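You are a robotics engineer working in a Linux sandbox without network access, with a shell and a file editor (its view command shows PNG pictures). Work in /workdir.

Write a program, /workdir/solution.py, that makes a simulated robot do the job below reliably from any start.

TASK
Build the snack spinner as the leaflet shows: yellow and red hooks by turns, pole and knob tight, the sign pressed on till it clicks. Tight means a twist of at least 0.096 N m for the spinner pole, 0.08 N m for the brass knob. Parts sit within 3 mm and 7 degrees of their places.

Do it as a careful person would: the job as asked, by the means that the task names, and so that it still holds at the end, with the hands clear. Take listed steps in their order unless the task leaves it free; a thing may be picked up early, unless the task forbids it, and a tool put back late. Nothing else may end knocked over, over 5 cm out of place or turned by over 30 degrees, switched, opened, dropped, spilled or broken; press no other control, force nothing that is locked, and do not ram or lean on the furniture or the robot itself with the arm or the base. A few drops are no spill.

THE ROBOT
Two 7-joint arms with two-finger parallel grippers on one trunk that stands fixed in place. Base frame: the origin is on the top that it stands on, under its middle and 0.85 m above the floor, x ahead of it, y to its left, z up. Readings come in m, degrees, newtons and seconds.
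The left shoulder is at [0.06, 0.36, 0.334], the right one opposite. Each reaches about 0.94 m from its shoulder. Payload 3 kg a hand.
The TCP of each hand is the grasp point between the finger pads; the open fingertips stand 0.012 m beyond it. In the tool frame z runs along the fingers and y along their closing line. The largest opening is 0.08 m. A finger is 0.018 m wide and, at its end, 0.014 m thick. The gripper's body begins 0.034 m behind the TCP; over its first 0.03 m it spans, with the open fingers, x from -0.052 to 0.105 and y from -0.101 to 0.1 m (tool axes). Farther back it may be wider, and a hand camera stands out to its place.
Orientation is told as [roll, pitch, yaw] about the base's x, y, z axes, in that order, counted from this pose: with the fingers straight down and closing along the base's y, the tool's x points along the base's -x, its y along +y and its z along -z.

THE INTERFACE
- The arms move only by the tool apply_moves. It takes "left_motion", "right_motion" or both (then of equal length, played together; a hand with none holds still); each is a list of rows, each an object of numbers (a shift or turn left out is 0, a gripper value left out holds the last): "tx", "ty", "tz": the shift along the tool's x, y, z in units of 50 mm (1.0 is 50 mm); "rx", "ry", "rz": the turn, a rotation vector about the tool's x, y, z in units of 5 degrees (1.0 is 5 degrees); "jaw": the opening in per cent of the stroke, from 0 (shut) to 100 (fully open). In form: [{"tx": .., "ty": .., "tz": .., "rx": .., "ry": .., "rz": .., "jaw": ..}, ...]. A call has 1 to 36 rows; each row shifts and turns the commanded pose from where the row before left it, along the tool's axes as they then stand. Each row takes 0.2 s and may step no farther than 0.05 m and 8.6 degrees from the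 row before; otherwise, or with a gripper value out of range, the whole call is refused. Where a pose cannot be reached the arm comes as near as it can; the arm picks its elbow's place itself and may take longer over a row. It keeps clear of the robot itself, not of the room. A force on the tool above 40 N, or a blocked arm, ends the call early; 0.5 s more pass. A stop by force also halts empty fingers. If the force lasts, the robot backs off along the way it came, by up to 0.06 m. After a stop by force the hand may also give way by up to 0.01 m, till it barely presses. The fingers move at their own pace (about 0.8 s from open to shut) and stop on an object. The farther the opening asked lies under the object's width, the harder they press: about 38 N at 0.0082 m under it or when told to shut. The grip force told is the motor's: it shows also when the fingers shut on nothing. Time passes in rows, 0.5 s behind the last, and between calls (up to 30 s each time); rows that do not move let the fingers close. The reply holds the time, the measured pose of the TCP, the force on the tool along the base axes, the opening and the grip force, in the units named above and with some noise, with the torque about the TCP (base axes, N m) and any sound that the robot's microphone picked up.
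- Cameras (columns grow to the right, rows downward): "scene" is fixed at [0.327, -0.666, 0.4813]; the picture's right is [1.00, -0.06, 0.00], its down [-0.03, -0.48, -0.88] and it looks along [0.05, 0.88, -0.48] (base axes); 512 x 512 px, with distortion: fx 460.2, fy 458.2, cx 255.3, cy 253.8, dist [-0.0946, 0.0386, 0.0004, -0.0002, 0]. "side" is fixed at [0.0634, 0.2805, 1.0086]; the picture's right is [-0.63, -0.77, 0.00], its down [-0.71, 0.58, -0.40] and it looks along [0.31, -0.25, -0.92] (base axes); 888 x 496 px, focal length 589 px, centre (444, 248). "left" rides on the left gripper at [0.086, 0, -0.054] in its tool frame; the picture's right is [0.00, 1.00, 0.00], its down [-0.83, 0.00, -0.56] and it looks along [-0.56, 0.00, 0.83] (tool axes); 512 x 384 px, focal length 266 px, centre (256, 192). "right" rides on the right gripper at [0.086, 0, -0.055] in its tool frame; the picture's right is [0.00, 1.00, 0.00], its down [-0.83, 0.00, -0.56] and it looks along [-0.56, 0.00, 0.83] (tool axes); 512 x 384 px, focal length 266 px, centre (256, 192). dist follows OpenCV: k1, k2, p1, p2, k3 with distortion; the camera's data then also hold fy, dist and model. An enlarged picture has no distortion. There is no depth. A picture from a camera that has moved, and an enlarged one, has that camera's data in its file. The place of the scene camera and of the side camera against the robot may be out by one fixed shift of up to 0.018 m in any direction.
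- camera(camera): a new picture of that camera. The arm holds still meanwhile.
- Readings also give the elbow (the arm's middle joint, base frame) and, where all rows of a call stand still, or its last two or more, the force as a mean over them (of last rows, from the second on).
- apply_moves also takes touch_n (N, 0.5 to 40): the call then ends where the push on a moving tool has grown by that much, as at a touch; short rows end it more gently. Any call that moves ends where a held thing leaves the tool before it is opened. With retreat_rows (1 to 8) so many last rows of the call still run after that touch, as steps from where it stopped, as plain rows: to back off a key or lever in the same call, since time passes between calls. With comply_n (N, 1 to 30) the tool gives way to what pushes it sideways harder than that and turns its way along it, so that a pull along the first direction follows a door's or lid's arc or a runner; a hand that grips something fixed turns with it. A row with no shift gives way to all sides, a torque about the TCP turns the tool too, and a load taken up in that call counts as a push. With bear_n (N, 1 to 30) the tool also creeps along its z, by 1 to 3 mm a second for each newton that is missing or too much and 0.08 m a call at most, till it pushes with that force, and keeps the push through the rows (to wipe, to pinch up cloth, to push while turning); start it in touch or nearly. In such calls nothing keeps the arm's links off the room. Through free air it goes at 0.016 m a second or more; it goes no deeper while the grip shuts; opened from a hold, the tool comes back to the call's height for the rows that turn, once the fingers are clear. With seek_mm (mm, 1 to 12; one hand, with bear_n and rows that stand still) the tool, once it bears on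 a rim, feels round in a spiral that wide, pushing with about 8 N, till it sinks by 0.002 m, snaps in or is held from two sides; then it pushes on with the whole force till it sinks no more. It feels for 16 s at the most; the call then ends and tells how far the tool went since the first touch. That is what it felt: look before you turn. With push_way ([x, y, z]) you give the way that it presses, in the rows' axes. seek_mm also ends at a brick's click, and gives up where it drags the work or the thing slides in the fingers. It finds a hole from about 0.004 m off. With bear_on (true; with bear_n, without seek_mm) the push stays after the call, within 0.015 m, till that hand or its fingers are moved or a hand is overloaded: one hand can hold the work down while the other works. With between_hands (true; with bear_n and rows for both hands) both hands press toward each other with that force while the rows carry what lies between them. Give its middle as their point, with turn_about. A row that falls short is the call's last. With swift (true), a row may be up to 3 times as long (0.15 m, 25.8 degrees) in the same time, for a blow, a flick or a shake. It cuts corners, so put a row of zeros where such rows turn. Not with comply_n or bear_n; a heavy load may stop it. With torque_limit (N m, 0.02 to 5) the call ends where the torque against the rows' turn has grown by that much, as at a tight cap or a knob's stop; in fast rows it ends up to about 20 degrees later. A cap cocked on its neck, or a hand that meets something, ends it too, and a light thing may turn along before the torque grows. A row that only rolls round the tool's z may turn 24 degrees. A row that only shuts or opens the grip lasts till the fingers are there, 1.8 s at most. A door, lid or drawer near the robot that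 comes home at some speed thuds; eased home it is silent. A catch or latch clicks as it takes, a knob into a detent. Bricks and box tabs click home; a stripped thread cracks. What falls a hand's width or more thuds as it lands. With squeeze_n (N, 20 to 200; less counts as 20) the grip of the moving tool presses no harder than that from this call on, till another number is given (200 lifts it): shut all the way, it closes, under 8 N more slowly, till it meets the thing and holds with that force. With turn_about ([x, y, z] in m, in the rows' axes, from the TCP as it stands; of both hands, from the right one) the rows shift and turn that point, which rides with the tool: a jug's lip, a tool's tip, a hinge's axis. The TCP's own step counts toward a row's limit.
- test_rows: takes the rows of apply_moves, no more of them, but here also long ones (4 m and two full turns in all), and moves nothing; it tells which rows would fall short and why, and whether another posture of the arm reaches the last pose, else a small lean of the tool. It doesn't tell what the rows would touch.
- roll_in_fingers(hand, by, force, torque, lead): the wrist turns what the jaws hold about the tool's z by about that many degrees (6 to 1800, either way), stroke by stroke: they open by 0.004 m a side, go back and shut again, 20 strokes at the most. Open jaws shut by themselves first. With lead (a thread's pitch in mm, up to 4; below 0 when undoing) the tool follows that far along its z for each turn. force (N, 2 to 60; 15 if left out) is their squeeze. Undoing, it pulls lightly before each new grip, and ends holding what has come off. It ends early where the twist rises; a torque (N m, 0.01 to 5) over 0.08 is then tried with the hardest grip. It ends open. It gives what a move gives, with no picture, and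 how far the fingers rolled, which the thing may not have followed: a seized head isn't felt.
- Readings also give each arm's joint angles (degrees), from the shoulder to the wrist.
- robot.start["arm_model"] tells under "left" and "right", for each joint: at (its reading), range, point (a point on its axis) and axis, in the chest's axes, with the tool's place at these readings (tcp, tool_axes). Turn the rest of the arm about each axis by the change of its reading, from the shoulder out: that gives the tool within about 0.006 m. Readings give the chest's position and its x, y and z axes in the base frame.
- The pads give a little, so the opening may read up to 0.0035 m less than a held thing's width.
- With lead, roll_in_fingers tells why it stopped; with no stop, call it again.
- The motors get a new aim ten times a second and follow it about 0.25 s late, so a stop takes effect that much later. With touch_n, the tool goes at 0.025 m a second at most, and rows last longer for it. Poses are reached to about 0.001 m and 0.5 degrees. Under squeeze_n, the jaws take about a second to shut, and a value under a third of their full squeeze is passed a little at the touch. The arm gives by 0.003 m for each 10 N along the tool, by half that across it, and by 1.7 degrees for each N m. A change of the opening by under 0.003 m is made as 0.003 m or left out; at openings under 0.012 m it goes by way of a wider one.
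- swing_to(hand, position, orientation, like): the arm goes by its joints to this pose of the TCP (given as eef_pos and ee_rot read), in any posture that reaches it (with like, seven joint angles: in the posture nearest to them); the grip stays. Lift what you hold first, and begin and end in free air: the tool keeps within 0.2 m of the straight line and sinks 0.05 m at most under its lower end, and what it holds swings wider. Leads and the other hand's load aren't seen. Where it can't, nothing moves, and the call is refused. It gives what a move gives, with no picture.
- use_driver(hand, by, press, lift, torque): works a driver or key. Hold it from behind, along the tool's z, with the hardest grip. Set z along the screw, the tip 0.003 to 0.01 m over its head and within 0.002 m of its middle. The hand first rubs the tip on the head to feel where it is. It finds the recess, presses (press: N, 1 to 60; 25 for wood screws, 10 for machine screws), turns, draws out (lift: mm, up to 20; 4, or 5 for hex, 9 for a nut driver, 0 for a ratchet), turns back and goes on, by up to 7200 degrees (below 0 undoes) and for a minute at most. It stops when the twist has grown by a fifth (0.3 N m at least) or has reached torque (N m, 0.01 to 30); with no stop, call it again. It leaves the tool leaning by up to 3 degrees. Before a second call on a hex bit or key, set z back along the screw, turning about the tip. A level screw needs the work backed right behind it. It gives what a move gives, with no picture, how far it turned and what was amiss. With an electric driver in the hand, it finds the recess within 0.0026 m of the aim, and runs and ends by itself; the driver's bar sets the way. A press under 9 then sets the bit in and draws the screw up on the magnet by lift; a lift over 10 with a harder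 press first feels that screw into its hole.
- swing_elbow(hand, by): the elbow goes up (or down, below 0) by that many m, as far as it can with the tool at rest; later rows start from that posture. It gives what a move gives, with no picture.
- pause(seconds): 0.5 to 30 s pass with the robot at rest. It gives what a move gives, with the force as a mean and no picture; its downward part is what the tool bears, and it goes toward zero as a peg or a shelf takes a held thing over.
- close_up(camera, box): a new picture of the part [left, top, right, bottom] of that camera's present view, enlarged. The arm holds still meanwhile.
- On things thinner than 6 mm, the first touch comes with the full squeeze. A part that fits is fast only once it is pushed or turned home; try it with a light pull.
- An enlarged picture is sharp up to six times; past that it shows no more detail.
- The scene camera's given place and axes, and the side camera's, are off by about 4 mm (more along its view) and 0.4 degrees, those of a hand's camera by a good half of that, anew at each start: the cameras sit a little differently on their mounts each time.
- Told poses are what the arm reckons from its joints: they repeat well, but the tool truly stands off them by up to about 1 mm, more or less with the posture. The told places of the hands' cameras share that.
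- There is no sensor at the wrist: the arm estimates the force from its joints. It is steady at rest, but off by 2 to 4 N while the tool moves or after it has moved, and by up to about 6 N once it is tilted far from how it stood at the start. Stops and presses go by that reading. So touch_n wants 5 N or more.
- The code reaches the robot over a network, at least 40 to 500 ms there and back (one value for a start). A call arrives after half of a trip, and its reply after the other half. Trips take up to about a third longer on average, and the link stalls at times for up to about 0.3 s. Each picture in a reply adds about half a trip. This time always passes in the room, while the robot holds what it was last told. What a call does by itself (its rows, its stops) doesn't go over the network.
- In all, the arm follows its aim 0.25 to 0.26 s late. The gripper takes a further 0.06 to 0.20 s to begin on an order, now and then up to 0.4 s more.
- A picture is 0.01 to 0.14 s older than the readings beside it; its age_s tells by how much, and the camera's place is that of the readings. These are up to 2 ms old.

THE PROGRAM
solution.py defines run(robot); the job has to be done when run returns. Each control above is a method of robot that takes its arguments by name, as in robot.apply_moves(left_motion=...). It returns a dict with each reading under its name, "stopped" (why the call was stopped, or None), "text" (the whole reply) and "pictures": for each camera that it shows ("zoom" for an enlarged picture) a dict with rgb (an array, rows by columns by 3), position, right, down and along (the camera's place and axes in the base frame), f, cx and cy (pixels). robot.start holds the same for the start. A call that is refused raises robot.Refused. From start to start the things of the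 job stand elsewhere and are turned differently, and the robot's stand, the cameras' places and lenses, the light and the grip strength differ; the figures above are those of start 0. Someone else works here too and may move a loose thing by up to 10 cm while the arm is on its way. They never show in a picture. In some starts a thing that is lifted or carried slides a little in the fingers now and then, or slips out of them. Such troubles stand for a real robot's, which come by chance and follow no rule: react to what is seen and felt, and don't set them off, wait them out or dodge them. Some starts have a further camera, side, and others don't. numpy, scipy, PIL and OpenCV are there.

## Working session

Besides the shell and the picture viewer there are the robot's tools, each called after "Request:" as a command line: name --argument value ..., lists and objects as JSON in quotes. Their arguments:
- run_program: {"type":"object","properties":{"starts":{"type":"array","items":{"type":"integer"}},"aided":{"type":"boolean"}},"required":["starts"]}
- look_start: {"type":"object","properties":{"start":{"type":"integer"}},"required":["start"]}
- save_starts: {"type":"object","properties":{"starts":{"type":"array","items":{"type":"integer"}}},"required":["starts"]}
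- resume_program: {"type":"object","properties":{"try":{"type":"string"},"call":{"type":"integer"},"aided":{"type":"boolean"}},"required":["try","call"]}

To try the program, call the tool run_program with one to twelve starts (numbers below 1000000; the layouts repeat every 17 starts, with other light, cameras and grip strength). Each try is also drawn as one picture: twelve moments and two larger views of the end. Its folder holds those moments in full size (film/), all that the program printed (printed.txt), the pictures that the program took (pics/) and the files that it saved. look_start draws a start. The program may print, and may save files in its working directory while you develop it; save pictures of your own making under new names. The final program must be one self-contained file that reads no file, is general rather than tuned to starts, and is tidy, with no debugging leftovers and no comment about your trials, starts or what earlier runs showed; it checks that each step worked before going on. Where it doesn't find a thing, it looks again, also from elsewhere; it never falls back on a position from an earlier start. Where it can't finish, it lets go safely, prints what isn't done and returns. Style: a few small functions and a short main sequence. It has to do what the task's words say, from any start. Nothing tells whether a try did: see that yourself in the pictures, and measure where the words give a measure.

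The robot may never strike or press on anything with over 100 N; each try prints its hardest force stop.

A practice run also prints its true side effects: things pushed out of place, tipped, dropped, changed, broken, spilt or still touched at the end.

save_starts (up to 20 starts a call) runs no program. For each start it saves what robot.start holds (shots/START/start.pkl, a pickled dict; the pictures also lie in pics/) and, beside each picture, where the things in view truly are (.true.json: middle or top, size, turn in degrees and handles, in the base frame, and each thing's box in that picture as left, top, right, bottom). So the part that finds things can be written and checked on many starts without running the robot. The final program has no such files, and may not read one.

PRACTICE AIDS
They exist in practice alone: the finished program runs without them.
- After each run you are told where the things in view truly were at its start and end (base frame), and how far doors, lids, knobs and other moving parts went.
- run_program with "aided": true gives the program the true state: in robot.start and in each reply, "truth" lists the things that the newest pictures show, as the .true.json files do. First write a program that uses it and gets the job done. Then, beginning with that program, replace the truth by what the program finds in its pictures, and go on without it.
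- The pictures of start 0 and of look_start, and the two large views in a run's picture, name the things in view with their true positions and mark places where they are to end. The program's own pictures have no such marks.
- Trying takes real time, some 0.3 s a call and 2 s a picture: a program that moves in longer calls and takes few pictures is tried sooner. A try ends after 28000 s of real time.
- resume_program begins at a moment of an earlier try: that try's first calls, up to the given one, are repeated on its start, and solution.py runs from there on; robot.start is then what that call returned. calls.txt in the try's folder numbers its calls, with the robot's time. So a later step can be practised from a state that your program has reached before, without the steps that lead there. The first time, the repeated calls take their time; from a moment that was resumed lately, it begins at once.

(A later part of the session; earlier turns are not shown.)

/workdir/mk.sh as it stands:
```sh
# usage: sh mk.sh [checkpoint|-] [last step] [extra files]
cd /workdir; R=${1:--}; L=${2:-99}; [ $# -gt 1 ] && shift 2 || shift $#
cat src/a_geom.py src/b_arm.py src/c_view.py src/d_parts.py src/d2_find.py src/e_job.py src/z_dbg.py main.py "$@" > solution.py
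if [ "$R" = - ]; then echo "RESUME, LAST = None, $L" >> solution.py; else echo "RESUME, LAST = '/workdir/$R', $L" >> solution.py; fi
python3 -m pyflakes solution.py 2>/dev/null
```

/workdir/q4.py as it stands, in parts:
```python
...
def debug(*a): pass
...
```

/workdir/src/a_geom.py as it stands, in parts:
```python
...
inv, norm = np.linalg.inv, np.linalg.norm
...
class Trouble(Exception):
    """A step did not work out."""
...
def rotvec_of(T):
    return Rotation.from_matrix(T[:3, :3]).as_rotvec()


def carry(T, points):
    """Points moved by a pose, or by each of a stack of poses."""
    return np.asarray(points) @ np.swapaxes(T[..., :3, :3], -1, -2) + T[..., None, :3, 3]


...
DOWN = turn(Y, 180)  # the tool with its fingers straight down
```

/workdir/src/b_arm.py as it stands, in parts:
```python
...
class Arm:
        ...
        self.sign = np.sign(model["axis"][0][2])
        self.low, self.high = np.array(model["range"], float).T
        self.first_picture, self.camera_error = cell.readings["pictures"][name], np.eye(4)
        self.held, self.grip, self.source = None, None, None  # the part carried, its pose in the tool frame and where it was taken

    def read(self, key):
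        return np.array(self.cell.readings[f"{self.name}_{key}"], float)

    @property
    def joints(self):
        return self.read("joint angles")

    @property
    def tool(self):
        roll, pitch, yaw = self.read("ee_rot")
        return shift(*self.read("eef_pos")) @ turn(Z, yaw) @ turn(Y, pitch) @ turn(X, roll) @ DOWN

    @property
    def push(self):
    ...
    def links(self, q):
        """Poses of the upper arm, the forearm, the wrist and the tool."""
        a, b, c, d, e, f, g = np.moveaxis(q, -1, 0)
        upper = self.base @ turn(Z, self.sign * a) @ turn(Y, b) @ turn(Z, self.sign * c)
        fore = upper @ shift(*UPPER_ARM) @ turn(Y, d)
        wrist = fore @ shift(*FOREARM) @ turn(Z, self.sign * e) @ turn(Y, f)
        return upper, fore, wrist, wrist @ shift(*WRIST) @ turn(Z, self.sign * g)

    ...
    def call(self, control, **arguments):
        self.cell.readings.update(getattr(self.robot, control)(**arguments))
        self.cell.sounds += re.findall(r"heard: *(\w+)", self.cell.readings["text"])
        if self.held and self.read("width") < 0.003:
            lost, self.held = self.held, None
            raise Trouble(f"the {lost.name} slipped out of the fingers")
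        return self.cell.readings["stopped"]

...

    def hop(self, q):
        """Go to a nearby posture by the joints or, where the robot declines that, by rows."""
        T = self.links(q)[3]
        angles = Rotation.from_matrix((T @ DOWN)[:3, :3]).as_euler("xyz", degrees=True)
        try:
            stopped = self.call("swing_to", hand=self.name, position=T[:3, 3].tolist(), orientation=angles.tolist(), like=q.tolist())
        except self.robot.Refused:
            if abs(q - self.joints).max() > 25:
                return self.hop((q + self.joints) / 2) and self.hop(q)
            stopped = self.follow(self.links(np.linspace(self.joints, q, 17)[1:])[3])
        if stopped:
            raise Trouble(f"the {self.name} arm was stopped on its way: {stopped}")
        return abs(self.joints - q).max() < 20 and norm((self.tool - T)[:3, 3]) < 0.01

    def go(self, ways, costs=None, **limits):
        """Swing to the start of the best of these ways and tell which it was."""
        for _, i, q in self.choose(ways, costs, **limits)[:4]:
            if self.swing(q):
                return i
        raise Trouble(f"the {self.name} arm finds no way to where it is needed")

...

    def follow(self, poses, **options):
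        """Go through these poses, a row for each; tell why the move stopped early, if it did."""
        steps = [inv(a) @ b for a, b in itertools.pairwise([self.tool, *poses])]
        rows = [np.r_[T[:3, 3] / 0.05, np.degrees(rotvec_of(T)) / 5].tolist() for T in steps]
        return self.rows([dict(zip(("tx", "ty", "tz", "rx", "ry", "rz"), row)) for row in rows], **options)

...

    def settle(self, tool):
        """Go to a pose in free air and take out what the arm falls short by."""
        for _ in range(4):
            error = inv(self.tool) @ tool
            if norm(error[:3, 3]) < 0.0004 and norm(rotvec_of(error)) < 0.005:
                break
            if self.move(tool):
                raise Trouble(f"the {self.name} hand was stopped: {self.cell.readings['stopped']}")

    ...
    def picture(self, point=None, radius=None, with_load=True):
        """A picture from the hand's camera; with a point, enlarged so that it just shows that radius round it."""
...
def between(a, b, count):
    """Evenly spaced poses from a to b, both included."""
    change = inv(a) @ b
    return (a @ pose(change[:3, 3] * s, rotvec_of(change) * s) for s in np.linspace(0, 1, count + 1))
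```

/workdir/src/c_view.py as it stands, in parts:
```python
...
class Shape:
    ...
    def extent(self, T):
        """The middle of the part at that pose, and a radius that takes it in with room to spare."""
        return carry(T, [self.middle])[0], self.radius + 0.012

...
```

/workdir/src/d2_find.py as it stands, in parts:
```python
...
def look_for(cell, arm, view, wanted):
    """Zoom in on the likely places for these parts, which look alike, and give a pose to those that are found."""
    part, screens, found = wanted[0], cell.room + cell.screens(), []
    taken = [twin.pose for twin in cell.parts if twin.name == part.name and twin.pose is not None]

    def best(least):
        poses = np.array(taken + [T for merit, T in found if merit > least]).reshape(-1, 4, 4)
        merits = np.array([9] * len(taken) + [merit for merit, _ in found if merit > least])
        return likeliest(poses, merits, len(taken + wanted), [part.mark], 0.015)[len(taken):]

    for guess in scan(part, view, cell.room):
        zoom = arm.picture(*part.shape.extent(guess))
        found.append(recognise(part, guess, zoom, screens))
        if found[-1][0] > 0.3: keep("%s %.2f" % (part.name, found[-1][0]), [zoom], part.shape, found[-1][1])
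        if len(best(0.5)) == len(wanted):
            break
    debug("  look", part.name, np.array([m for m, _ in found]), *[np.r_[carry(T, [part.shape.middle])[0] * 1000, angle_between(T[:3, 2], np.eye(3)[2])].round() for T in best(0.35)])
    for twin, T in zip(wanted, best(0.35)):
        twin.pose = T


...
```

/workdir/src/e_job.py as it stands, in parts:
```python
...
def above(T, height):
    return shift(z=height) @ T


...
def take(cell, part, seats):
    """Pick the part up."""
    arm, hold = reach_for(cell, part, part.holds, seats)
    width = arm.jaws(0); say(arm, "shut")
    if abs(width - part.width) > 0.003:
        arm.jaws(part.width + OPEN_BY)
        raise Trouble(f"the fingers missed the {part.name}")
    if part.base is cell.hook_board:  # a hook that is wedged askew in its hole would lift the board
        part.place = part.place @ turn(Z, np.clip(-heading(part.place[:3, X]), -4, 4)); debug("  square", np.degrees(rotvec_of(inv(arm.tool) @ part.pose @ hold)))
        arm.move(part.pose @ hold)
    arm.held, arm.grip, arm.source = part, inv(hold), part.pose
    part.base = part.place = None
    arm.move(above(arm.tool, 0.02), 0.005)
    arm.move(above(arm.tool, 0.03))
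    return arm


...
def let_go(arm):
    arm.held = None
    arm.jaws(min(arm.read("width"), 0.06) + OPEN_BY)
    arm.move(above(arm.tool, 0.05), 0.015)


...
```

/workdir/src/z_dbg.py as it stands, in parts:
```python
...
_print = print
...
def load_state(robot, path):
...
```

```bash
cd /workdir && cut -c1-420 runs/061_start52/log.txt
```

```text
   REFUSED swing_to [  0. -60.   0. 125.   0.  85. -45.] it found no way there; nothing moved
   REFUSED swing_to [  0. -60.   0. 125.   0.  85. -45.] it found no way there; nothing moved
   REFUSED swing_to [  0. -60.   0. 125.   0.  85. -45.] it found no way there; nothing moved
option 3.38 [  3.   9.  -4. 162. 123. -17. -33.]
  swung True [  4.4   8.5  -4.7 162.3 122.4 -17.1 -32.7]
  test every row is in reach
  down None [ 39.8  17.2 -35.8 163.7 118.5  -6.1 -22.3] [-0.12 -0.46 -0.45] [-0.6 -0.3 -2.2]
  again None [ 42.3  17.7 -38.3 163.7 119.6  -5.2 -23.2] [ 0.18 -0.16 -0.55] [-0.4 -0.4 -1.7]
  up None [ 18.8   7.3 -19.1 162.7 125.  -16.  -35.1]
   REFUSED swing_to [  0. -60.   0. 125.   0.  85. -45.] it found no way there; nothing moved
option 3.55 [  58.   30.  -91.  164. -116.  -19.   -1.]
   REFUSED swing_to [  58.   30.  -91.  164. -116.  -19.   -1.] it found no way there; nothing moved
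   REFUSED swing_to [  58.   30.  -91.  164. -116.  -19.   -1.] it found no way there; nothing moved
  swung True [  57.4   30.   -89.6  163.  -117.6  -19.     1.3]
  test every row is in reach
  down None [  42.4   19.8  -73.1  161.3 -128.3   -7.    11.8] [-0.12 -0.56  0.05] [-0.1 -1.5 -0.2]
  again None [  41.2   19.8  -72.5  161.  -128.3   -7.5   11.2] [0.18 0.14 0.35] [-0.6 -2.7 -0.2]
  up None [  58.6   24.3  -89.5  160.7 -132.5  -15.6   16.5]
   REFUSED swing_to [  0. -60.   0. 125.   0.  85. -45.] it found no way there; nothing moved
option 3.56 [-76.  16.  57. 154. 142. -22. -73.]
  swung True [-77.7  16.1  58.8 154.4 139.8 -21.7 -70.8]
  test every row is in reach
  down None [-65.   17.5  47.9 156.  130.8 -16.9 -59.3] [ 0.16 -0.5   0.36] [ 0.8 -0.5  0.1]
  again None [-63.5  16.6  46.7 156.7 129.7 -15.8 -58.2] [0.16 0.3  0.16] [-0.4 -1.7 -0.3]
  up None [-81.5  14.4  62.3 155.1 141.5 -20.9 -72.7]
   REFUSED swing_to [  0. -60.   0. 125.   0.  85. -45.] it found no way there; nothing moved
option 4.17 [-73.  15.  53. 153. 145. -21. 103.]
  swung True [-69.9  14.3  49.2 152.8 148.1 -20.6  99.7]
  test every row is in reach
  down None [-57.6  16.   38.9 154.5 139.3 -15.3 110.8] [ 0.66 -0.4  -0.04] [-0.3  0.4 -0.1]
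  again None [-57.5  16.   38.6 154.6 139.1 -15.2 110.8] [-0.34  0.7  -0.44] [ 0.2 -1.6 -1.2]
  up None [-73.3  12.6  51.8 153.4 150.1 -20.1  97.1]
   REFUSED swing_to [  0. -60.   0. 125.   0.  85. -45.] it found no way there; nothing moved
option 4.44 [  74.   48.  -91.  167. -107.  -20.    7.]
   REFUSED swing_to [  74.   48.  -91.  167. -107.  -20.    7.] it found no way there; nothing moved
   TEXT apply_moves [  74.    38.   -88.4  162.3 -102.8  -12.     6.8] stops so far: 1 stopped in row 10 (left hand): the arm was blocked (arm near the robot's body); the commanded pose is now the measured one [0.7, -0.7, -2.4]
  trouble the left arm was stopped on its way: stopped in row 10 (left hand): the arm was blocked (arm near the robot's body); the commanded pose is now the measured one [  74.    38.   -88.4  162.3 -102.8  -12.     6.8]
   REFUSED swing_to [  0. -60.   0. 125.   0.  85. -45.] it found no way there; nothing moved
option 5.56 [  76.   39.  -94.  169.   74.   56. -177.]
  swung True [  76.8   37.9  -95.   169.3   73.4   54.9 -176.5]
  test every row is in reach
  down None [  67.9   34.2  -84.4  168.3   79.8   49.4 -181.5] [ 0.32 -0.73 -0.77] [-0.7 -1.3  0.6]
  again None [  68.2   34.3  -84.9  168.3   79.5   49.5 -181.1] [0.42 0.27 0.63] [ 0.  -1.2 -1.1]
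  up None [  79.8   37.6  -98.5  170.4   73.    54.3 -176.2]
   REFUSED swing_to [  0. -60.   0. 125.   0.  85. -45.] it found no way there; nothing moved
   REFUSED swing_to [  0. -60.   0. 125.   0.  85. -45.] it found no way there; nothing moved
   REFUSED swing_to [  0. -60.   0. 125.   0.  85. -45.] it found no way there; nothing moved
option 2.51 [-48.  -4.  21. 168.  35.  27.  31.]
  swung True [-44.   -4.1  17.1 168.4  34.7  26.8  31.6]
  test every row is in reach
  down None [-43.1   2.7  17.6 167.5  39.1  20.   27.5] [ 0.5  -0.33 -0.24] [ 0.1 -1.1 -1.1]
  again None [-43.3   2.7  17.4 167.4  39.1  20.7  27.1] [-1.    0.27 -0.34] [ 0.1 -1.4 -1. ]
  up None [-43.5  -5.7  16.7 168.9  34.5  27.4  31.7]
   REFUSED swing_to [  0. -60.   0. 125.   0.  85. -45.] it found no way there; nothing moved
option 2.92 [ 34. -11. -69. 170. -78.  23. -49.]
   REFUSED swing_to [ 34. -11. -69. 170. -78.  23. -49.] it found no way there; nothing moved
   REFUSED swing_to [ 34. -11. -69. 170. -78.  23. -49.] it found no way there; nothing moved
   REFUSED swing_to [ 34. -11. -69. 170. -78.  23. -49.] it found no way there; nothing moved
   REFUSED swing_to [ 22.  -8. -56. 170. -76.  20. -50.] it found no way there; nothing moved
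   REFUSED swing_to [ 34. -11. -69. 170. -78.  23. -49.] it found no way there; nothing moved
   REFUSED swing_to [ 22.  -9. -56. 170. -75.  20. -51.] it found no way there; nothing moved
   REFUSED swing_to [ 34. -11. -69. 170. -78.  23. -49.] it found no way there; nothing moved
   REFUSED swing_to [ 22.  -9. -56. 170. -75.  21. -51.] it found no way there; nothing moved
   REFUSED swing_to [ 34. -11. -69. 170. -78.  23. -49.] it found no way there; nothing moved
   REFUSED swing_to [ 21.  -9. -56. 170. -76.  21. -50.] it found no way there; nothing moved
   REFUSED swing_to [ 34. -11. -69. 170. -78.  23. -49.] it found no way there; nothing moved
   REFUSED swing_to [ 21.  -9. -56. 170. -76.  21. -50.] it found no way there; nothing moved
   REFUSED swing_to [ 34. -11. -69. 170. -78.  23. -49.] it found no way there; nothing moved
   REFUSED swing_to [ 21.  -9. -56. 170. -76.  20. -50.] it found no way there; nothing moved
   REFUSED swing_to [ 34. -11. -69. 170. -78.  23. -49.] it found no way there; nothing moved
   REFUSED swing_to [ 21.  -9. -56. 170. -76.  20. -50.] it found no way there; nothing moved
   REFUSED swing_to [ 34. -11. -69. 170. -78.  23. -49.] it found no way there; nothing moved
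   REFUSED swing_to [ 21.  -9. -56. 170. -76.  21. -50.] it found no way there; nothing moved
   REFUSED swing_to [ 34. -11. -69. 170. -78.  23. -49.] it found no way there; nothing moved
   REFUSED swing_to [ 21.  -9. -56. 170. -76.  21. -50.] it found no way there; nothing moved
   REFUSED swing_to [ 34. -11. -69. 170. -78.  23. -49.] it found no way there; nothing moved
   REFUSED swing_to [ 21.  -9. -56. 170. -76.  21. -50.] it found no way there; nothing moved
   REFUSED swing_to [ 34. -11. -69. 170. -78.  23. -49.] it found no way there; nothing moved
   REFUSED swing_to [ 21.  -9. -56. 170. -76.  21. -50.] it found no way there; nothing moved
   REFUSED swing_to [ 34. -11. -69. 170. -78.  23. -49.] it found no way there; nothing moved
   REFUSED swing_to [ 21.  -9. -56. 170. -76.  21. -50.] it found no way there; nothing moved
   REFUSED swing_to [ 34. -11. -69. 170. -78.  23. -49.] it found no way there; nothing moved
   REFUSED swing_to [ 21.  -9. -56. 170. -76.  20. -50.] it found no way there; nothing moved
   REFUSED swing_to [ 34. -11. -69. 170. -78.  23. -49.] it found no way there; nothing moved
   REFUSED swing_to [ 21.  -9. -56. 170. -75.  20. -51.] it found no way there; nothing moved
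   REFUSED swing_to [ 34. -11. -69. 170. -78.  23. -49.] it found no way there; nothing moved
   REFUSED swing_to [ 21.  -9. -56. 170. -75.  20. -51.] it found no way there; nothing moved
   REFUSED swing_to [ 34. -11. -69. 170. -78.  23. -49.] it found no way there; nothing moved
   REFUSED swing_to [ 21.  -9. -56. 170. -76.  20. -51.] it found no way there; nothing moved
   REFUSED swing_to [ 34. -11. -69. 170. -78.  23. -49.] it found no way there; nothing moved
   REFUSED swing_to [ 21.  -9. -56. 170. -76.  20. -50.] it found no way there; nothing moved
   REFUSED swing_to [ 34. -11. -69. 170. -78.  23. -49.] it found no way there; nothing moved
   REFUSED swing_to [ 21.  -9. -56. 170. -76.  20. -50.] it found no way there; nothing moved
   REFUSED swing_to [ 34. -11. -69. 170. -78.  23. -49.] it found no way there; nothing moved
   REFUSED swing_to [ 21.  -9. -56. 170. -76.  21. -50.] it found no way there; nothing moved
   REFUSED swing_to [ 34. -11. -69. 170. -78.  23. -49.] it found no way there; nothing moved
   REFUSED swing_to [ 21.  -9. -56. 170. -75.  21. -51.] it found no way there; nothing moved
   REFUSED swing_to [ 34. -11. -69. 170. -78.  23. -49.] it found no way there; nothing moved
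   REFUSED swing_to [ 21.  -9. -56. 170. -76.  20. -50.] it found no way there; nothing moved
   REFUSED swing_to [ 34. -11. -69. 170. -78.  23. -49.] it found no way there; nothing moved
   REFUSED swing_to [ 21.  -9. -56. 170. -76.  21. -50.] it found no way there; nothing moved
   REFUSED swing_to [ 34. -11. -69. 170. -78.  23. -49.] it found no way there; nothing moved
   REFUSED swing_to [ 21.  -9. -56. 170. -75.  20. -50.] it found no way there; nothing moved
   REFUSED swing_to [ 34. -11. -69. 170. -78.  23. -49.] it found no way there; nothing moved
   REFUSED swing_to [ 21.  -9. -56. 170. -76.  21. -50.] it found no way there; nothing moved
   REFUSED swing_to [ 34. -11. -69. 170. -78.  23. -49.] it found no way there; nothing moved
   REFUSED swing_to [ 21.  -9. -56. 170. -75.  20. -51.] it found no way there; nothing moved
   REFUSED swing_to [ 34. -11. -69. 170. -78.  23. -49.] it found no way there; nothing moved
   REFUSED swing_to [ 21.  -9. -56. 170. -75.  20. -51.] it found no way there; nothing moved
   REFUSED swing_to [ 34. -11. -69. 170. -78.  23. -49.] it found no way there; nothing moved
   REFUSED swing_to [ 21.  -9. -56. 170. -75.  21. -51.] it found no way there; nothing moved
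   REFUSED swing_to [ 34. -11. -69. 170. -78.  23. -49.] it found no way there; nothing moved
   REFUSED swing_to [ 21.  -9. -55. 170. -75.  21. -51.] it found no way there; nothing moved
   REFUSED swing_to [ 34. -11. -69. 170. -78.  23. -49.] it found no way there; nothing moved
   REFUSED swing_to [ 21.  -9. -55. 170. -76.  20. -50.] it found no way there; nothing moved
   REFUSED swing_to [ 34. -11. -69. 170. -78.  23. -49.] it found no way there; nothing moved
   REFUSED swing_to [ 21.  -9. -56. 170. -76.  20. -50.] it found no way there; nothing moved
   REFUSED swing_to [ 34. -11. -69. 170. -78.  23. -49.] it found no way there; nothing moved
   REFUSED swing_to [ 21.  -9. -56. 170. -76.  20. -50.] it found no way there; nothing moved
   REFUSED swing_to [ 34. -11. -69. 170. -78.  23. -49.] it found no way there; nothing moved
   REFUSED swing_to [ 21.  -9. -55. 170. -75.  21. -51.] it found no way there; nothing moved
   REFUSED swing_to [ 34. -11. -69. 170. -78.  23. -49.] it found no way there; nothing moved
   REFUSED swing_to [ 21.  -9. -55. 170. -75.  21. -51.] it found no way there; nothing moved
   REFUSED swing_to [ 34. -11. -69. 170. -78.  23. -49.] it found no way there; nothing moved
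   REFUSED swing_to [ 21.  -9. -56. 170. -76.  20. -50.] it found no way there; nothing moved
   REFUSED swing_to [ 34. -11. -69. 170. -78.  23. -49.] it found no way there; nothing moved
   REFUSED swing_to [ 21.  -9. -56. 170. -76.  20. -50.] it found no way there; nothing moved
   REFUSED swing_to [ 34. -11. -69. 170. -78.  23. -49.] it found no way there; nothing moved
   REFUSED swing_to [ 21.  -9. -56. 170. -76.  20. -50.] it found no way there; nothing moved
   REFUSED swing_to [ 34. -11. -69. 170. -78.  23. -49.] it found no way there; nothing moved
   REFUSED swing_to [ 21.  -9. -55. 170. -76.  20. -50.] it found no way there; nothing moved
   REFUSED swing_to [ 34. -11. -69. 170. -78.  23. -49.] it found no way there; nothing moved
   REFUSED swing_to [ 21.  -9. -56. 170. -76.  20. -50.] it found no way there; nothing moved
   REFUSED swing_to [ 34. -11. -69. 170. -78.  23. -49.] it found no way there; nothing moved
   REFUSED swing_to [ 21.  -9. -56. 170. -76.  20. -50.] it found no way there; nothing moved
   REFUSED swing_to [ 34. -11. -69. 170. -78.  23. -49.] it found no way there; nothing moved
   REFUSED swing_to [ 21.  -9. -56. 170. -76.  20. -50.] it found no way there; nothing moved
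   REFUSED swing_to [ 34. -11. -69. 170. -78.  23. -49.] it found no way there; nothing moved
   REFUSED swing_to [ 21.  -9. -55. 170. -76.  21. -50.] it found no way there; nothing moved
   REFUSED swing_to [ 34. -11. -69. 170. -78.  23. -49.] it found no way there; nothing moved
   REFUSED swing_to [ 21.  -9. -55. 170. -75.  21. -51.] it found no way there; nothing moved
   REFUSED swing_to [ 34. -11. -69. 170. -78.  23. -49.] it found no way there; nothing moved
   REFUSED swing_to [ 21.  -9. -56. 170. -76.  20. -50.] it found no way there; nothing moved
   REFUSED swing_to [ 34. -11. -69. 170. -78.  23. -49.] it found no way there; nothing moved
   REFUSED swing_to [ 21.  -9. -55. 170. -76.  20. -50.] it found no way there; nothing moved
   REFUSED swing_to [ 34. -11. -69. 170. -78.  23. -49.] it found no way there; nothing moved
   REFUSED swing_to [ 21.  -9. -55. 170. -76.  20. -50.] it found no way there; nothing moved
   REFUSED swing_to [ 34. -11. -69. 170. -78.  23. -49.] it found no way there; nothing moved
   REFUSED swing_to [ 21.  -9. -55. 170. -75.  21. -51.] it found no way there; nothing moved
   REFUSED swing_to [ 34. -11. -69. 170. -78.  23. -49.] it found no way there; nothing moved
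   REFUSED swing_to [ 21.  -9. -55. 170. -76.  20. -50.] it found no way there; nothing moved
   REFUSED swing_to [ 34. -11. -69. 170. -78.  23. -49.] it found no way there; nothing moved
   REFUSED swing_to [ 21.  -9. -55. 170. -76.  21. -50.] it found no way there; nothing moved
   REFUSED swing_to [ 34. -11. -69. 170. -78.  23. -49.] it found no way there; nothing moved
   REFUSED swing_to [ 21.  -9. -55. 170. -76.  20. -50.] it found no way there; nothing moved
   REFUSED swing_to [ 34. -11. -69. 170. -78.  23. -49.] it found no way there; nothing moved
   REFUSED swing_to [ 21.  -9. -55. 170. -76.  21. -50.] it found no way there; nothing moved
   REFUSED swing_to [ 34. -11. -69. 170. -78.  23. -49.] it found no way there; nothing moved
   REFUSED swing_to [ 21.  -9. -55. 170. -76.  20. -50.] it found no way there; nothing moved
   REFUSED swing_to [ 34. -11. -69. 170. -78.  23. -49.] it found no way there; nothing moved
   REFUSED swing_to [ 21.  -9. -55. 170. -75.  21. -51.] it found no way there; nothing moved
   REFUSED swing_to [ 34. -11. -69. 170. -78.  23. -49.] it found no way there; nothing moved
   REFUSED swing_to [ 21.  -9. -55. 170. -76.  20. -50.] it found no way there; nothing moved
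   REFUSED swing_to [ 34. -11. -69. 170. -78.  23. -49.] it found no way there; nothing moved
   REFUSED swing_to [ 21.  -9. -55. 170. -76.  20. -50.] it found no way there; nothing moved
   REFUSED swing_to [ 34. -11. -69. 170. -78.  23. -49.] it found no way there; nothing moved
   REFUSED swing_to [ 21.  -9. -55. 170. -76.  20. -50.] it found no way there; nothing moved
   REFUSED swing_to [ 34. -11. -69. 170. -78.  23. -49.] it found no way there; nothing moved
   REFUSED swing_to [ 21.  -9. -55. 170. -76.  20. -50.] it found no way there; nothing moved
< truncated lines 170-1859 >
... nothing moved
   REFUSED swing_to [ 34. -11. -69. 170. -78.  23. -49.] it found no way there; nothing moved
   REFUSED swing_to [ 21.  -9. -55. 170. -76.  21. -50.] it found no way there; nothing moved
   REFUSED swing_to [ 34. -11. -69. 170. -78.  23. -49.] it found no way there; nothing moved
   REFUSED swing_to [ 21.  -9. -55. 170. -76.  21. -50.] it found no way there; nothing moved
   REFUSED swing_to [ 34. -11. -69. 170. -78.  23. -49.] it found no way there; nothing moved
   REFUSED swing_to [ 21.  -9. -55. 170. -76.  21. -50.] it found no way there; nothing moved
   REFUSED swing_to [ 34. -11. -69. 170. -78.  23. -49.] it found no way there; nothing moved
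   REFUSED swing_to [ 21.  -9. -55. 170. -76.  21. -50.] it found no way there; nothing moved
   REFUSED swing_to [ 34. -11. -69. 170. -78.  23. -49.] it found no way there; nothing moved
   REFUSED swing_to [ 21.  -9. -55. 170. -76.  21. -50.] it found no way there; nothing moved
   REFUSED swing_to [ 34. -11. -69. 170. -78.  23. -49.] it found no way there; nothing moved
   REFUSED swing_to [ 21.  -9. -55. 170. -76.  20. -50.] it found no way there; nothing moved
   REFUSED swing_to [ 34. -11. -69. 170. -78.  23. -49.] it found no way there; nothing moved
   REFUSED swing_to [ 21.  -9. -55. 170. -76.  20. -50.] it found no way there; nothing moved
   REFUSED swing_to [ 34. -11. -69. 170. -78.  23. -49.] it found no way there; nothing moved
   REFUSED swing_to [ 21.  -9. -55. 170. -76.  20. -50.] it found no way there; nothing moved
   REFUSED swing_to [ 34. -11. -69. 170. -78.  23. -49.] it found no way there; nothing moved
   REFUSED swing_to [ 21.  -9. -55. 170. -76.  20. -50.] it found no way there; nothing moved
   REFUSED swing_to [ 34. -11. -69. 170. -78.  23. -49.] it found no way there; nothing moved
   REFUSED swing_to [ 21.  -9. -55. 170. -75.  21. -51.] it found no way there; nothing moved
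   REFUSED swing_to [ 34. -11. -69. 170. -78.  23. -49.] it found no way there; nothing moved
   REFUSED swing_to [ 21.  -9. -55. 170. -76.  20. -50.] it found no way there; nothing moved
   REFUSED swing_to [ 34. -11. -69. 170. -78.  23. -49.] it found no way there; nothing moved
   REFUSED swing_to [ 21.  -9. -55. 170. -76.  20. -50.] it found no way there; nothing moved
   REFUSED swing_to [ 34. -11. -69. 170. -78.  23. -49.] it found no way there; nothing moved
   REFUSED swing_to [ 20.  -9. -55. 170. -76.  20. -50.] it found no way there; nothing moved
   REFUSED swing_to [ 34. -11. -69. 170. -78.  23. -49.] it found no way there; nothing moved
   REFUSED swing_to [ 20.  -9. -55. 170. -76.  20. -50.] it found no way there; nothing moved
   REFUSED swing_to [ 34. -11. -69. 170. -78.  23. -49.] it found no way there; nothing moved
   REFUSED swing_to [ 21.  -9. -55. 170. -75.  20. -51.] it found no way there; nothing moved
   REFUSED swing_to [ 34. -11. -69. 170. -78.  23. -49.] it found no way there; nothing moved
   REFUSED swing_to [ 21.  -9. -55. 170. -76.  20. -50.] it found no way there; nothing moved
   REFUSED swing_to [ 34. -11. -69. 170. -78.  23. -49.] it found no way there; nothing moved
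   REFUSED swing_to [ 21.  -9. -55. 170. -76.  20. -50.] it found no way there; nothing moved
   REFUSED swing_to [ 34. -11. -69. 170. -78.  23. -49.] it found no way there; nothing moved
   REFUSED swing_to [ 21.  -9. -55. 170. -76.  20. -50.] it found no way there; nothing moved
   REFUSED swing_to [ 34. -11. -69. 170. -78.  23. -49.] it found no way there; nothing moved
   REFUSED swing_to [ 21.  -9. -55. 170. -75.  20. -51.] it found no way there; nothing moved
   REFUSED swing_to [ 34. -11. -69. 170. -78.  23. -49.] it found no way there; nothing moved
   REFUSED swing_to [ 21.  -9. -55. 170. -76.  21. -50.] it found no way there; nothing moved
   REFUSED swing_to [ 34. -11. -69. 170. -78.  23. -49.] it found no way there; nothing moved
   REFUSED swing_to [ 20.  -9. -55. 170. -76.  20. -50.] it found no way there; nothing moved
   REFUSED swing_to [ 34. -11. -69. 170. -78.  23. -49.] it found no way there; nothing moved
   REFUSED swing_to [ 20.  -9. -55. 170. -76.  20. -50.] it found no way there; nothing moved
   REFUSED swing_to [ 34. -11. -69. 170. -78.  23. -49.] it found no way there; nothing moved
   REFUSED swing_to [ 21.  -9. -55. 170. -76.  20. -50.] it found no way there; nothing moved
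   REFUSED swing_to [ 34. -11. -69. 170. -78.  23. -49.] it found no way there; nothing moved
   REFUSED swing_to [ 20.  -9. -55. 170. -75.  20. -51.] it found no way there; nothing moved
   REFUSED swing_to [ 34. -11. -69. 170. -78.  23. -49.] it found no way there; nothing moved
   REFUSED swing_to [ 20.  -9. -55. 170. -76.  20. -50.] it found no way there; nothing moved
   REFUSED swing_to [ 34. -11. -69. 170. -78.  23. -49.] it found no way there; nothing moved
   REFUSED swing_to [ 20.  -9. -55. 170. -76.  20. -50.] it found no way there; nothing moved
   REFUSED swing_to [ 34. -11. -69. 170. -78.  23. -49.] it found no way there; nothing moved
   REFUSED swing_to [ 20.  -9. -55. 170. -76.  20. -50.] it found no way there; nothing moved
   REFUSED swing_to [ 34. -11. -69. 170. -78.  23. -49.] it found no way there; nothing moved
   REFUSED swing_to [ 20.  -9. -55. 170. -75.  20. -51.] it found no way there; nothing moved
   REFUSED swing_to [ 34. -11. -69. 170. -78.  23. -49.] it found no way there; nothing moved
   REFUSED swing_to [ 20.  -9. -55. 170. -76.  20. -50.] it found no way there; nothing moved
   REFUSED swing_to [ 34. -11. -69. 170. -78.  23. -49.] it found no way there; nothing moved
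   REFUSED swing_to [ 20.  -9. -55. 170. -76.  20. -50.] it found no way there; nothing moved
   REFUSED swing_to [ 34. -11. -69. 170. -78.  23. -49.] it found no way there; nothing moved
   REFUSED swing_to [ 20.  -9. -55. 170. -76.  20. -50.] it found no way there; nothing moved
   REFUSED swing_to [ 34. -11. -69. 170. -78.  23. -49.] it found no way there; nothing moved
   REFUSED swing_to [ 20.  -9. -55. 170. -75.  20. -51.] it found no way there; nothing moved
   REFUSED swing_to [ 34. -11. -69. 170. -78.  23. -49.] it found no way there; nothing moved
   REFUSED swing_to [ 20.  -9. -55. 170. -76.  20. -50.] it found no way there; nothing moved
   REFUSED swing_to [ 34. -11. -69. 170. -78.  23. -49.] it found no way there; nothing moved
   REFUSED swing_to [ 20.  -9. -55. 170. -76.  20. -50.] it found no way there; nothing moved
   REFUSED swing_to [ 34. -11. -69. 170. -78.  23. -49.] it found no way there; nothing moved
   REFUSED swing_to [ 20.  -9. -55. 170. -76.  20. -50.] it found no way there; nothing moved
   REFUSED swing_to [ 34. -11. -69. 170. -78.  23. -49.] it found no way there; nothing moved
   REFUSED swing_to [ 20.  -9. -55. 170. -76.  20. -50.] it found no way there; nothing moved
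   REFUSED swing_to [ 34. -11. -69. 170. -78.  23. -49.] it found no way there; nothing moved
   REFUSED swing_to [ 20.  -9. -55. 170. -75.  20. -51.] it found no way there; nothing moved
   REFUSED swing_to [ 34. -11. -69. 170. -78.  23. -49.] it found no way there; nothing moved
   REFUSED swing_to [ 20.  -9. -55. 170. -75.  20. -51.] it found no way there; nothing moved
   REFUSED swing_to [ 34. -11. -69. 170. -78.  23. -49.] it found no way there; nothing moved
   REFUSED swing_to [ 20.  -9. -55. 170. -75.  20. -51.] it found no way there; nothing moved
   REFUSED swing_to [ 34. -11. -69. 170. -78.  23. -49.] it found no way there; nothing moved
   REFUSED swing_to [ 20.  -9. -55. 170. -76.  20. -51.] it found no way there; nothing moved
   REFUSED swing_to [ 34. -11. -69. 170. -78.  23. -49.] it found no way there; nothing moved
   REFUSED swing_to [ 20.  -9. -55. 170. -76.  20. -51.] it found no way there; nothing moved
   REFUSED swing_to [ 34. -11. -69. 170. -78.  23. -49.] it found no way there; nothing moved
   REFUSED swing_to [ 20.  -9. -55. 170. -76.  20. -50.] it found no way there; nothing moved
   REFUSED swing_to [ 34. -11. -69. 170. -78.  23. -49.] it found no way there; nothing moved
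   REFUSED swing_to [ 20.  -9. -55. 170. -76.  21. -50.] it found no way there; nothing moved
   REFUSED swing_to [ 34. -11. -69. 170. -78.  23. -49.] it found no way there; nothing moved
   REFUSED swing_to [ 20.  -9. -55. 170. -75.  20. -51.] it found no way there; nothing moved
   REFUSED swing_to [ 34. -11. -69. 170. -78.  23. -49.] it found no way there; nothing moved
   REFUSED swing_to [ 20.  -9. -55. 170. -75.  20. -51.] it found no way there; nothing moved
   REFUSED swing_to [ 34. -11. -69. 170. -78.  23. -49.] it found no way there; nothing moved
   REFUSED swing_to [ 20.  -9. -55. 170. -75.  20. -51.] it found no way there; nothing moved
   REFUSED swing_to [ 34. -11. -69. 170. -78.  23. -49.] it found no way there; nothing moved
   REFUSED swing_to [ 20.  -9. -55. 170. -75.  20. -51.] it found no way there; nothing moved
   REFUSED swing_to [ 34. -11. -69. 170. -78.  23. -49.] it found no way there; nothing moved
   REFUSED swing_to [ 20.  -9. -55. 170. -76.  20. -50.] it found no way there; nothing moved
   REFUSED swing_to [ 34. -11. -69. 170. -78.  23. -49.] it found no way there; nothing moved
   REFUSED swing_to [ 20.  -9. -55. 170. -76.  20. -50.] it found no way there; nothing moved
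   REFUSED swing_to [ 34. -11. -69. 170. -78.  23. -49.] it found no way there; nothing moved
   REFUSED swing_to [ 20.  -9. -54. 170. -76.  20. -50.] it found no way there; nothing moved
   REFUSED swing_to [ 34. -11. -69. 170. -78.  23. -49.] it found no way there; nothing moved
   REFUSED swing_to [ 20.  -9. -55. 170. -76.  20. -50.] it found no way there; nothing moved
   REFUSED swing_to [ 34. -11. -69. 170. -78.  23. -49.] it found no way there; nothing moved
   REFUSED swing_to [ 20.  -9. -55. 170. -75.  20. -51.] it found no way there; nothing moved
   REFUSED swing_to [ 34. -11. -69. 170. -78.  23. -49.] it found no way there; nothing moved
   REFUSED swing_to [ 20.  -9. -54. 170. -76.  20. -50.] it found no way there; nothing moved
   REFUSED swing_to [ 34. -11. -69. 170. -78.  23. -49.] it found no way there; nothing moved
   REFUSED swing_to [ 20.  -9. -55. 170. -76.  20. -50.] it found no way there; nothing moved
   REFUSED swing_to [ 34. -11. -69. 170. -78.  23. -49.] it found no way there; nothing moved
   REFUSED swing_to [ 20.  -9. -55. 170. -75.  20. -51.] it found no way there; nothing moved
   REFUSED swing_to [ 34. -11. -69. 170. -78.  23. -49.] it found no way there; nothing moved
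   REFUSED swing_to [ 20.  -9. -55. 170. -75.  20. -51.] it found no way there; nothing moved
   REFUSED swing_to [ 34. -11. -69. 170. -78.  23. -49.] it found no way there; nothing moved
   REFUSED swing_to [ 20.  -9. -55. 170. -75.  20. -51.] it found no way there; nothing moved
   REFUSED swing_to [ 34. -11. -69. 170. -78.  23. -49.] it found no way there; nothing moved
   REFUSED swing_to [ 20.  -9. -55. 170. -75.  20. -51.] it found no way there; nothing moved
   REFUSED swing_to [ 34. -11. -69. 170. -78.  23. -49.] it found no way there; nothing moved
   REFUSED swing_to [ 20.  -9. -54. 170. -75.  20. -51.] it found no way there; nothing moved
   REFUSED swing_to [ 34. -11. -69. 170. -78.  23. -49.] it found no way there; nothing moved
   REFUSED swing_to [ 20.  -9. -54. 170. -76.  20. -50.] it found no way there; nothing moved
   REFUSED swing_to [ 34. -11. -69. 170. -78.  23. -49.] it found no way there; nothing moved
   REFUSED swing_to [ 20.  -9. -54. 170. -76.  21. -50.] it found no way there; nothing moved
   REFUSED swing_to [ 34. -11. -69. 170. -78.  23. -49.] it found no way there; nothing moved
   REFUSED swing_to [ 20.  -9. -54. 170. -75.  20. -51.] it found no way there; nothing moved
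   REFUSED swing_to [ 34. -11. -69. 170. -78.  23. -49.] it found no way there; nothing moved
   REFUSED swing_to [ 20.  -9. -54. 170. -75.  20. -51.] it found no way there; nothing moved
   REFUSED swing_to [ 34. -11. -69. 170. -78.  23. -49.] it found no way there; nothing moved
   REFUSED swing_to [ 20.  -9. -54. 170. -75.  20. -51.] it found no way there; nothing moved
   REFUSED swing_to [ 34. -11. -69. 170. -78.  23. -49.] it found no way there; nothing moved
   REFUSED swing_to [ 20.  -9. -54. 170. -75.  20. -51.] it found no way there; nothing moved
   REFUSED swing_to [ 34. -11. -69. 170. -78.  23. -49.] it found no way there; nothing moved
   REFUSED swing_to [ 20.  -9. -54. 170. -75.  20. -51.] it found no way there; nothing moved
   REFUSED swing_to [ 34. -11. -69. 170. -78.  23. -49.] it found no way there; nothing moved
   REFUSED swing_to [ 20.  -9. -54. 170. -76.  20. -50.] it found no way there; nothing moved
   REFUSED swing_to [ 34. -11. -69. 170. -78.  23. -49.] it found no way there; nothing moved
   REFUSED swing_to [ 20.  -9. -54. 170. -76.  20. -50.] it found no way there; nothing moved
   REFUSED swing_to [ 34. -11. -69. 170. -78.  23. -49.] it found no way there; nothing moved
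   REFUSED swing_to [ 20.  -9. -54. 170. -75.  20. -51.] it found no way there; nothing moved
   REFUSED swing_to [ 34. -11. -69. 170. -78.  23. -49.] it found no way there; nothing moved
   REFUSED swing_to [ 20.  -9. -54. 170. -76.  20. -50.] it found no way there; nothing moved
   REFUSED swing_to [ 34. -11. -69. 170. -78.  23. -49.] it found no way there; nothing moved
   REFUSED swing_to [ 20.  -9. -54. 170. -76.  20. -50.] it found no way there; nothing moved
   REFUSED swing_to [ 34. -11. -69. 170. -78.  23. -49.] it found no way there; nothing moved
   REFUSED swing_to [ 20.  -9. -54. 170. -75.  21. -51.] it found no way there; nothing moved
   REFUSED swing_to [ 34. -11. -69. 170. -78.  23. -49.] it found no way there; nothing moved
   REFUSED swing_to [ 20.  -9. -54. 170. -75.  21. -51.] it found no way there; nothing moved
   REFUSED swing_to [ 34. -11. -69. 170. -78.  23. -49.] it found no way there; nothing moved
   REFUSED swing_to [ 20.  -9. -54. 170. -76.  20. -50.] it found no way there; nothing moved
   REFUSED swing_to [ 34. -11. -69. 170. -78.  23. -49.] it found no way there; nothing moved
   REFUSED swing_to [ 20.  -9. -54. 170. -76.  20. -50.] it found no way there; nothing moved
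   REFUSED swing_to [ 34. -11. -69. 170. -78.  23. -49.] it found no way there; nothing moved
   REFUSED swing_to [ 20.  -9. -54. 170. -75.  21. -51.] it found no way there; nothing moved
   REFUSED swing_to [ 34. -11. -69. 170. -78.  23. -49.] it found no way there; nothing moved
   REFUSED swing_to [ 20.  -9. -54. 170. -76.  20. -50.] it found no way there; nothing moved
   REFUSED swing_to [ 34. -11. -69. 170. -78.  23. -49.] it found no way there; nothing moved
   REFUSED swing_to [ 20.  -9. -54. 170. -76.  20. -50.] it found no way there; nothing moved
   REFUSED swing_to [ 34. -11. -69. 170. -78.  23. -49.] it found no way there; nothing moved
   REFUSED swing_to [ 20.  -9. -54. 170. -75.  20. -51.] it found no way there; nothing moved
   REFUSED swing_to [ 34. -11. -69. 170. -78.  23. -49.] it found no way there; nothing moved
   REFUSED swing_to 
```

```bash
cd /workdir && grep -H "slipped\|not where\|missed\|does not\|not seated\|in the way\|not found" runs/0[3-5]*/printed.txt | cut -c6-130 | head -40; cp -r src old/src_059
python3 - <<'E'
import re
p='/workdir/src/b_arm.py'; s=open(p).read()
a=s.index('    def hop(self, q):'); b=s.index('    def go(self, ways')
s=s[:a]+'''    def hop(self, q, halvings=2):
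        """Go to a nearby posture by the joints or, where the robot declines that, by rows."""
        T = self.links(q)[3]
        angles = Rotation.from_matrix((T @ DOWN)[:3, :3]).as_euler("xyz", degrees=True)
        try:
            stopped = self.call("swing_to", hand=self.name, position=T[:3, 3].tolist(), orientation=angles.tolist(), like=q.tolist())
        except self.robot.Refused:
            if halvings and abs(q - self.joints).max() > 25:
                return self.hop((q + self.joints) / 2, halvings - 1) and self.hop(q, halvings - 1)
            rows = self.rows_through(self.links(np.linspace(self.joints, q, 25)[1:])[3])
            text = self.robot.test_rows(**{f"{self.name}_motion": rows})["text"]; debug("   by rows", self.name, self.joints.round(), q.round(), text[:150].replace("\\n", " "))
            if "every row is in reach" not in text:
                return False
            stopped = self.rows(rows)
        if stopped:
            raise Trouble(f"the {self.name} arm was stopped on its way: {stopped}")
        return abs(self.joints - q).max() < 20 and norm((self.tool - T)[:3, 3]) < 0.01

'''+s[b:]
a=s.index('    def follow(self, poses'); b=s.index('    def settle(')
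s=s[:a]+'''    def rows_through(self, poses):
        steps = [inv(a) @ b for a, b in itertools.pairwise([self.tool, *poses])]
        rows = [np.r_[T[:3, 3] / 0.05, np.degrees(rotvec_of(T)) / 5].tolist() for T in steps]
        return [dict(zip(("tx", "ty", "tz", "rx", "ry", "rz"), row)) for row in rows]

    def follow(self, poses, **options):
        """Go through these poses, a row for each; tell why the move stopped early, if it did."""
        return self.rows(self.rows_through(poses), **options)

    def move(self, tool, step=0.01, **options):
        """Go straight to a pose, by rows of at most that step."""
        change = inv(self.tool) @ tool
        count = min(36, int(max(norm(change[:3, 3]) / step, norm(rotvec_of(change)) / 0.12)) + 1)
        return self.follow(list(between(self.tool, tool, count))[1:], **options)

'''+s[b:]
open(p,'w').write(s)
p='/workdir/src/e_job.py'; s=open(p).read()
s=s.replace('0.05), 0.015)','0.05))')
s=s.replace('''    arm.move(above(arm.tool, 0.02), 0.005)
    arm.move(above(arm.tool, 0.03))
''','''    F0, M0 = arm.read("ft_force"), arm.read("torque")
    arm.move(above(arm.tool, 0.02), 0.005)
    F1, M1 = arm.read("ft_force"), arm.read("torque")
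    arm.move(above(arm.tool, 0.03))
    debug("  lift", part.name, arm.name, F0[2], F1[2], arm.push, M1 - M0, arm.read("torque") - M0)
''')
open(p,'w').write(s)
p='/workdir/src/d_parts.py'; s=open(p).read()
s=s.replace('''    @property
    def pose(self):
''','''    def sweep(self, T):
        """A ball that takes in the part, however it may lie at the place of that pose."""
        points = carry(np.array(self.rests), self.shape.points).reshape(-1, 3) + carry(T, [self.mark]) * [1, 1, 0]
        return (points.min(0) + points.max(0)) / 2, np.ptp(points, axis=0).max() / 2 + 0.012

    @property
    def pose(self):
''')
open(p,'w').write(s)
p='/workdir/src/d2_find.py'; s=open(p).read()
s=s.replace('arm.picture(*part.shape.extent(guess))','arm.picture(*part.sweep(guess))')
open(p,'w').write(s)
E
cat > q5.py <<'E'
exec(open('off.py').read())
c,_=load_state(None,'runs/059_start52/ck0.pkl')
for p in [c.leaflet]+c.parts[:5]+[c.pole,c.ring]:
    _print(p.name,[np.round(x,3) for x in p.shape.extent(p.pose)],[np.round(x,3) for x in p.sweep(p.pose)])
E
python3 q5.py; sed -i 's/if k in (.start., .Refused.): return f/if k in ("start", "Refused"): return f/' e11.py; sh mk.sh - 99 e11.py
```

```text
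035_start3/printed.txt:    raise Trouble(f"the {part.name} does not go on to the spinner")
035_start3/printed.txt:<run_path>.Trouble: the hook does not go on to the spinner
038_start3/printed.txt:    raise Trouble(f"the {part.name} does not go on to the spinner")
038_start3/printed.txt:<run_path>.Trouble: the hook does not go on to the spinner
044_start0/printed.txt:bearing ring: the bearing ring is not where it was
044_start0/printed.txt:brass knob: something is in the way at the brass knob
049_start51/printed.txt:yellow hook: the yellow hook is not seated
049_start51/printed.txt:yellow hook: the yellow hook is not seated
049_start51/printed.txt:red hook: the red hook is not seated
049_start51/printed.txt:red hook: the red hook is not seated
049_start51/printed.txt:red hook: the red hook is not seated
049_start51/printed.txt:red hook: the red hook is not seated
049_start51/printed.txt:red hook: the red hook is not seated
049_start52/printed.txt:yellow hook: the yellow hook is not seated
049_start52/printed.txt:yellow hook: the yellow hook is not seated
049_start52/printed.txt:yellow hook: the yellow hook is not seated
049_start52/printed.txt:yellow hook: the yellow hook is not seated
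049_start52/printed.txt:yellow hook: the yellow hook is not seated
049_start53/printed.txt:yellow hook: the yellow hook is not seated
049_start54/printed.txt:bearing ring: the fingers missed the bearing ring
049_start54/printed.txt:yellow hook: the yellow hook is not seated
049_start54/printed.txt:red hook: the red hook is not seated
049_start54/printed.txt:red hook: the red hook is not seated
049_start54/printed.txt:red hook: the red hook is not seated
049_start54/printed.txt:red hook: the red hook is not seated
049_start54/printed.txt:red hook: the red hook is not seated
053_start55/printed.txt:spinner pole: the spinner pole is not where it was
053_start56/printed.txt:yellow hook: something is in the way at the yellow hook
053_start56/printed.txt:sign: the sign does not go on to the spinner
053_start56/printed.txt:sign: the sign does not go on to the spinner
053_start56/printed.txt:sign: the sign does not go on to the spinner
053_start56/printed.txt:sign: the sign does not go on to the spinner
053_start56/printed.txt:sign: the sign does not go on to the spinner
053_start59/printed.txt:bearing ring: the bearing ring is not seated
053_start60/printed.txt:bearing ring: the bearing ring is not seated
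053_start60/printed.txt:bearing ring: the fingers missed the bearing ring
053_start60/printed.txt:bearing ring: the fingers missed the bearing ring
053_start60/printed.txt:bearing ring: the fingers missed the bearing ring
053_start60/printed.txt:bearing ring: the fingers missed the bearing ring
054_start63/printed.txt:brass knob: the brass knob does not get tight
leaflet [array([0.615, 0.129, 0.131]), np.float64(0.222)] [array([0.615, 0.129, 0.131]), np.float64(0.232)]
spinner foot [array([0.318, 0.193, 0.018]), np.float64(0.097)] [array([0.318, 0.193, 0.018]), np.float64(0.097)]
hub [array([ 0.354, -0.006,  0.021]), np.float64(0.041)] [array([ 0.354, -0.006,  0.019]), np.float64(0.043)]
sign [array([ 0.444, -0.035,  0.039]), np.float64(0.056)] [array([ 0.444, -0.035,  0.04 ]), np.float64(0.056)]
brass knob [array([ 0.295, -0.096,  0.021]), np.float64(0.032)] [array([ 0.29 , -0.092,  0.026]), np.float64(0.038)]
yellow hook [array([0.403, 0.456, 0.023]), np.float64(0.066)] [array([0.402, 0.485, 0.024]), np.float64(0.096)]
spinner pole [array([ 0.381, -0.077,  0.105]), np.float64(0.108)] [array([ 0.381, -0.077,  0.104]), np.float64(0.108)]
bearing ring [array([ 0.436, -0.128,  0.007]), np.float64(0.025)] [array([ 0.436, -0.128,  0.01 ]), np.float64(0.025)]
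```

Request:
run_program --starts '[52]'

```text
start 52: the program ran to its end; ended at 266 s after 167 calls; force stops 0; side effects: none; picture: runs/062_start52/film.png
truly, at the start (base frame, m): spinner foot middle [0.318, 0.19, 0.018], turned -133.0 degrees; bearing ring middle [0.436, -0.129, 0.004], turned 89.0 degrees; spinner hub middle [0.354, -0.007, 0.021], turned -93.0 degrees; yellow hook middle [0.242, 0.452, 0.023], turned -89.0 degrees; yellow hook middle [0.282, 0.452, 0.023], turned -89.0 degrees; red hook middle [0.322, 0.453, 0.023], turned -89.0 degrees; red hook middle [0.362, 0.453, 0.023], turned -89.0 degrees; yellow hook middle [0.402, 0.454, 0.023], turned -89.0 degrees; red hook middle [0.442, 0.454, 0.023], turned -89.0 degrees; spinner pole middle [0.381, -0.078, 0.106], turned -93.0 degrees; brass knob middle [0.292, -0.096, 0.023], turned -43.0 degrees; snack sign middle [0.443, -0.036, 0.042], turned -93.0 degrees; spinner leaflet middle [0.638, 0.128, 0.133], turned -90.0 degrees; hook board middle [0.342, 0.449, 0.011], turned -89.0 degrees; crown cap middle [0.49, -0.243, 0.273], turned -52.0 degrees; bean packet middle [0.18, 0.69, 0.06], turned -90.0 degrees
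truly, at the end (base frame, m): spinner foot middle [0.318, 0.19, 0.018], turned -133.0 degrees; bearing ring middle [0.436, -0.129, 0.004], turned 89.0 degrees; spinner hub middle [0.354, -0.007, 0.021], turned -93.0 degrees; yellow hook middle [0.242, 0.452, 0.023], turned -89.0 degrees; yellow hook middle [0.282, 0.452, 0.023], turned -89.0 degrees; red hook middle [0.322, 0.453, 0.023], turned -89.0 degrees; red hook middle [0.362, 0.453, 0.023], turned -89.0 degrees; yellow hook middle [0.402, 0.454, 0.023], turned -89.0 degrees; red hook middle [0.442, 0.454, 0.023], turned -89.0 degrees; spinner pole middle [0.381, -0.078, 0.106], turned -93.0 degrees; brass knob middle [0.292, -0.096, 0.023], turned -43.0 degrees; snack sign middle [0.443, -0.036, 0.042], turned -93.0 degrees; crown cap middle [0.421, -0.385, 0.273], turned -98.0 degrees; crown cap middle [0.392, -0.251, 0.273], turned -76.0 degrees; crown cap middle [0.513, -0.363, 0.273], turned -112.0 degrees; crown cap middle [0.49, -0.243, 0.273], turned -52.0 degrees
truly, parts that move: right curtain slides from 0 (shut) to 806 (open) mm: 644.6 at the start, 644.6 to 644.6 on the way, 644.6 at the end; ring pull turns from 0 (shut) to 85 (open) degrees: -0 at the start, -0 to -0 on the way, -0 at the end
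```

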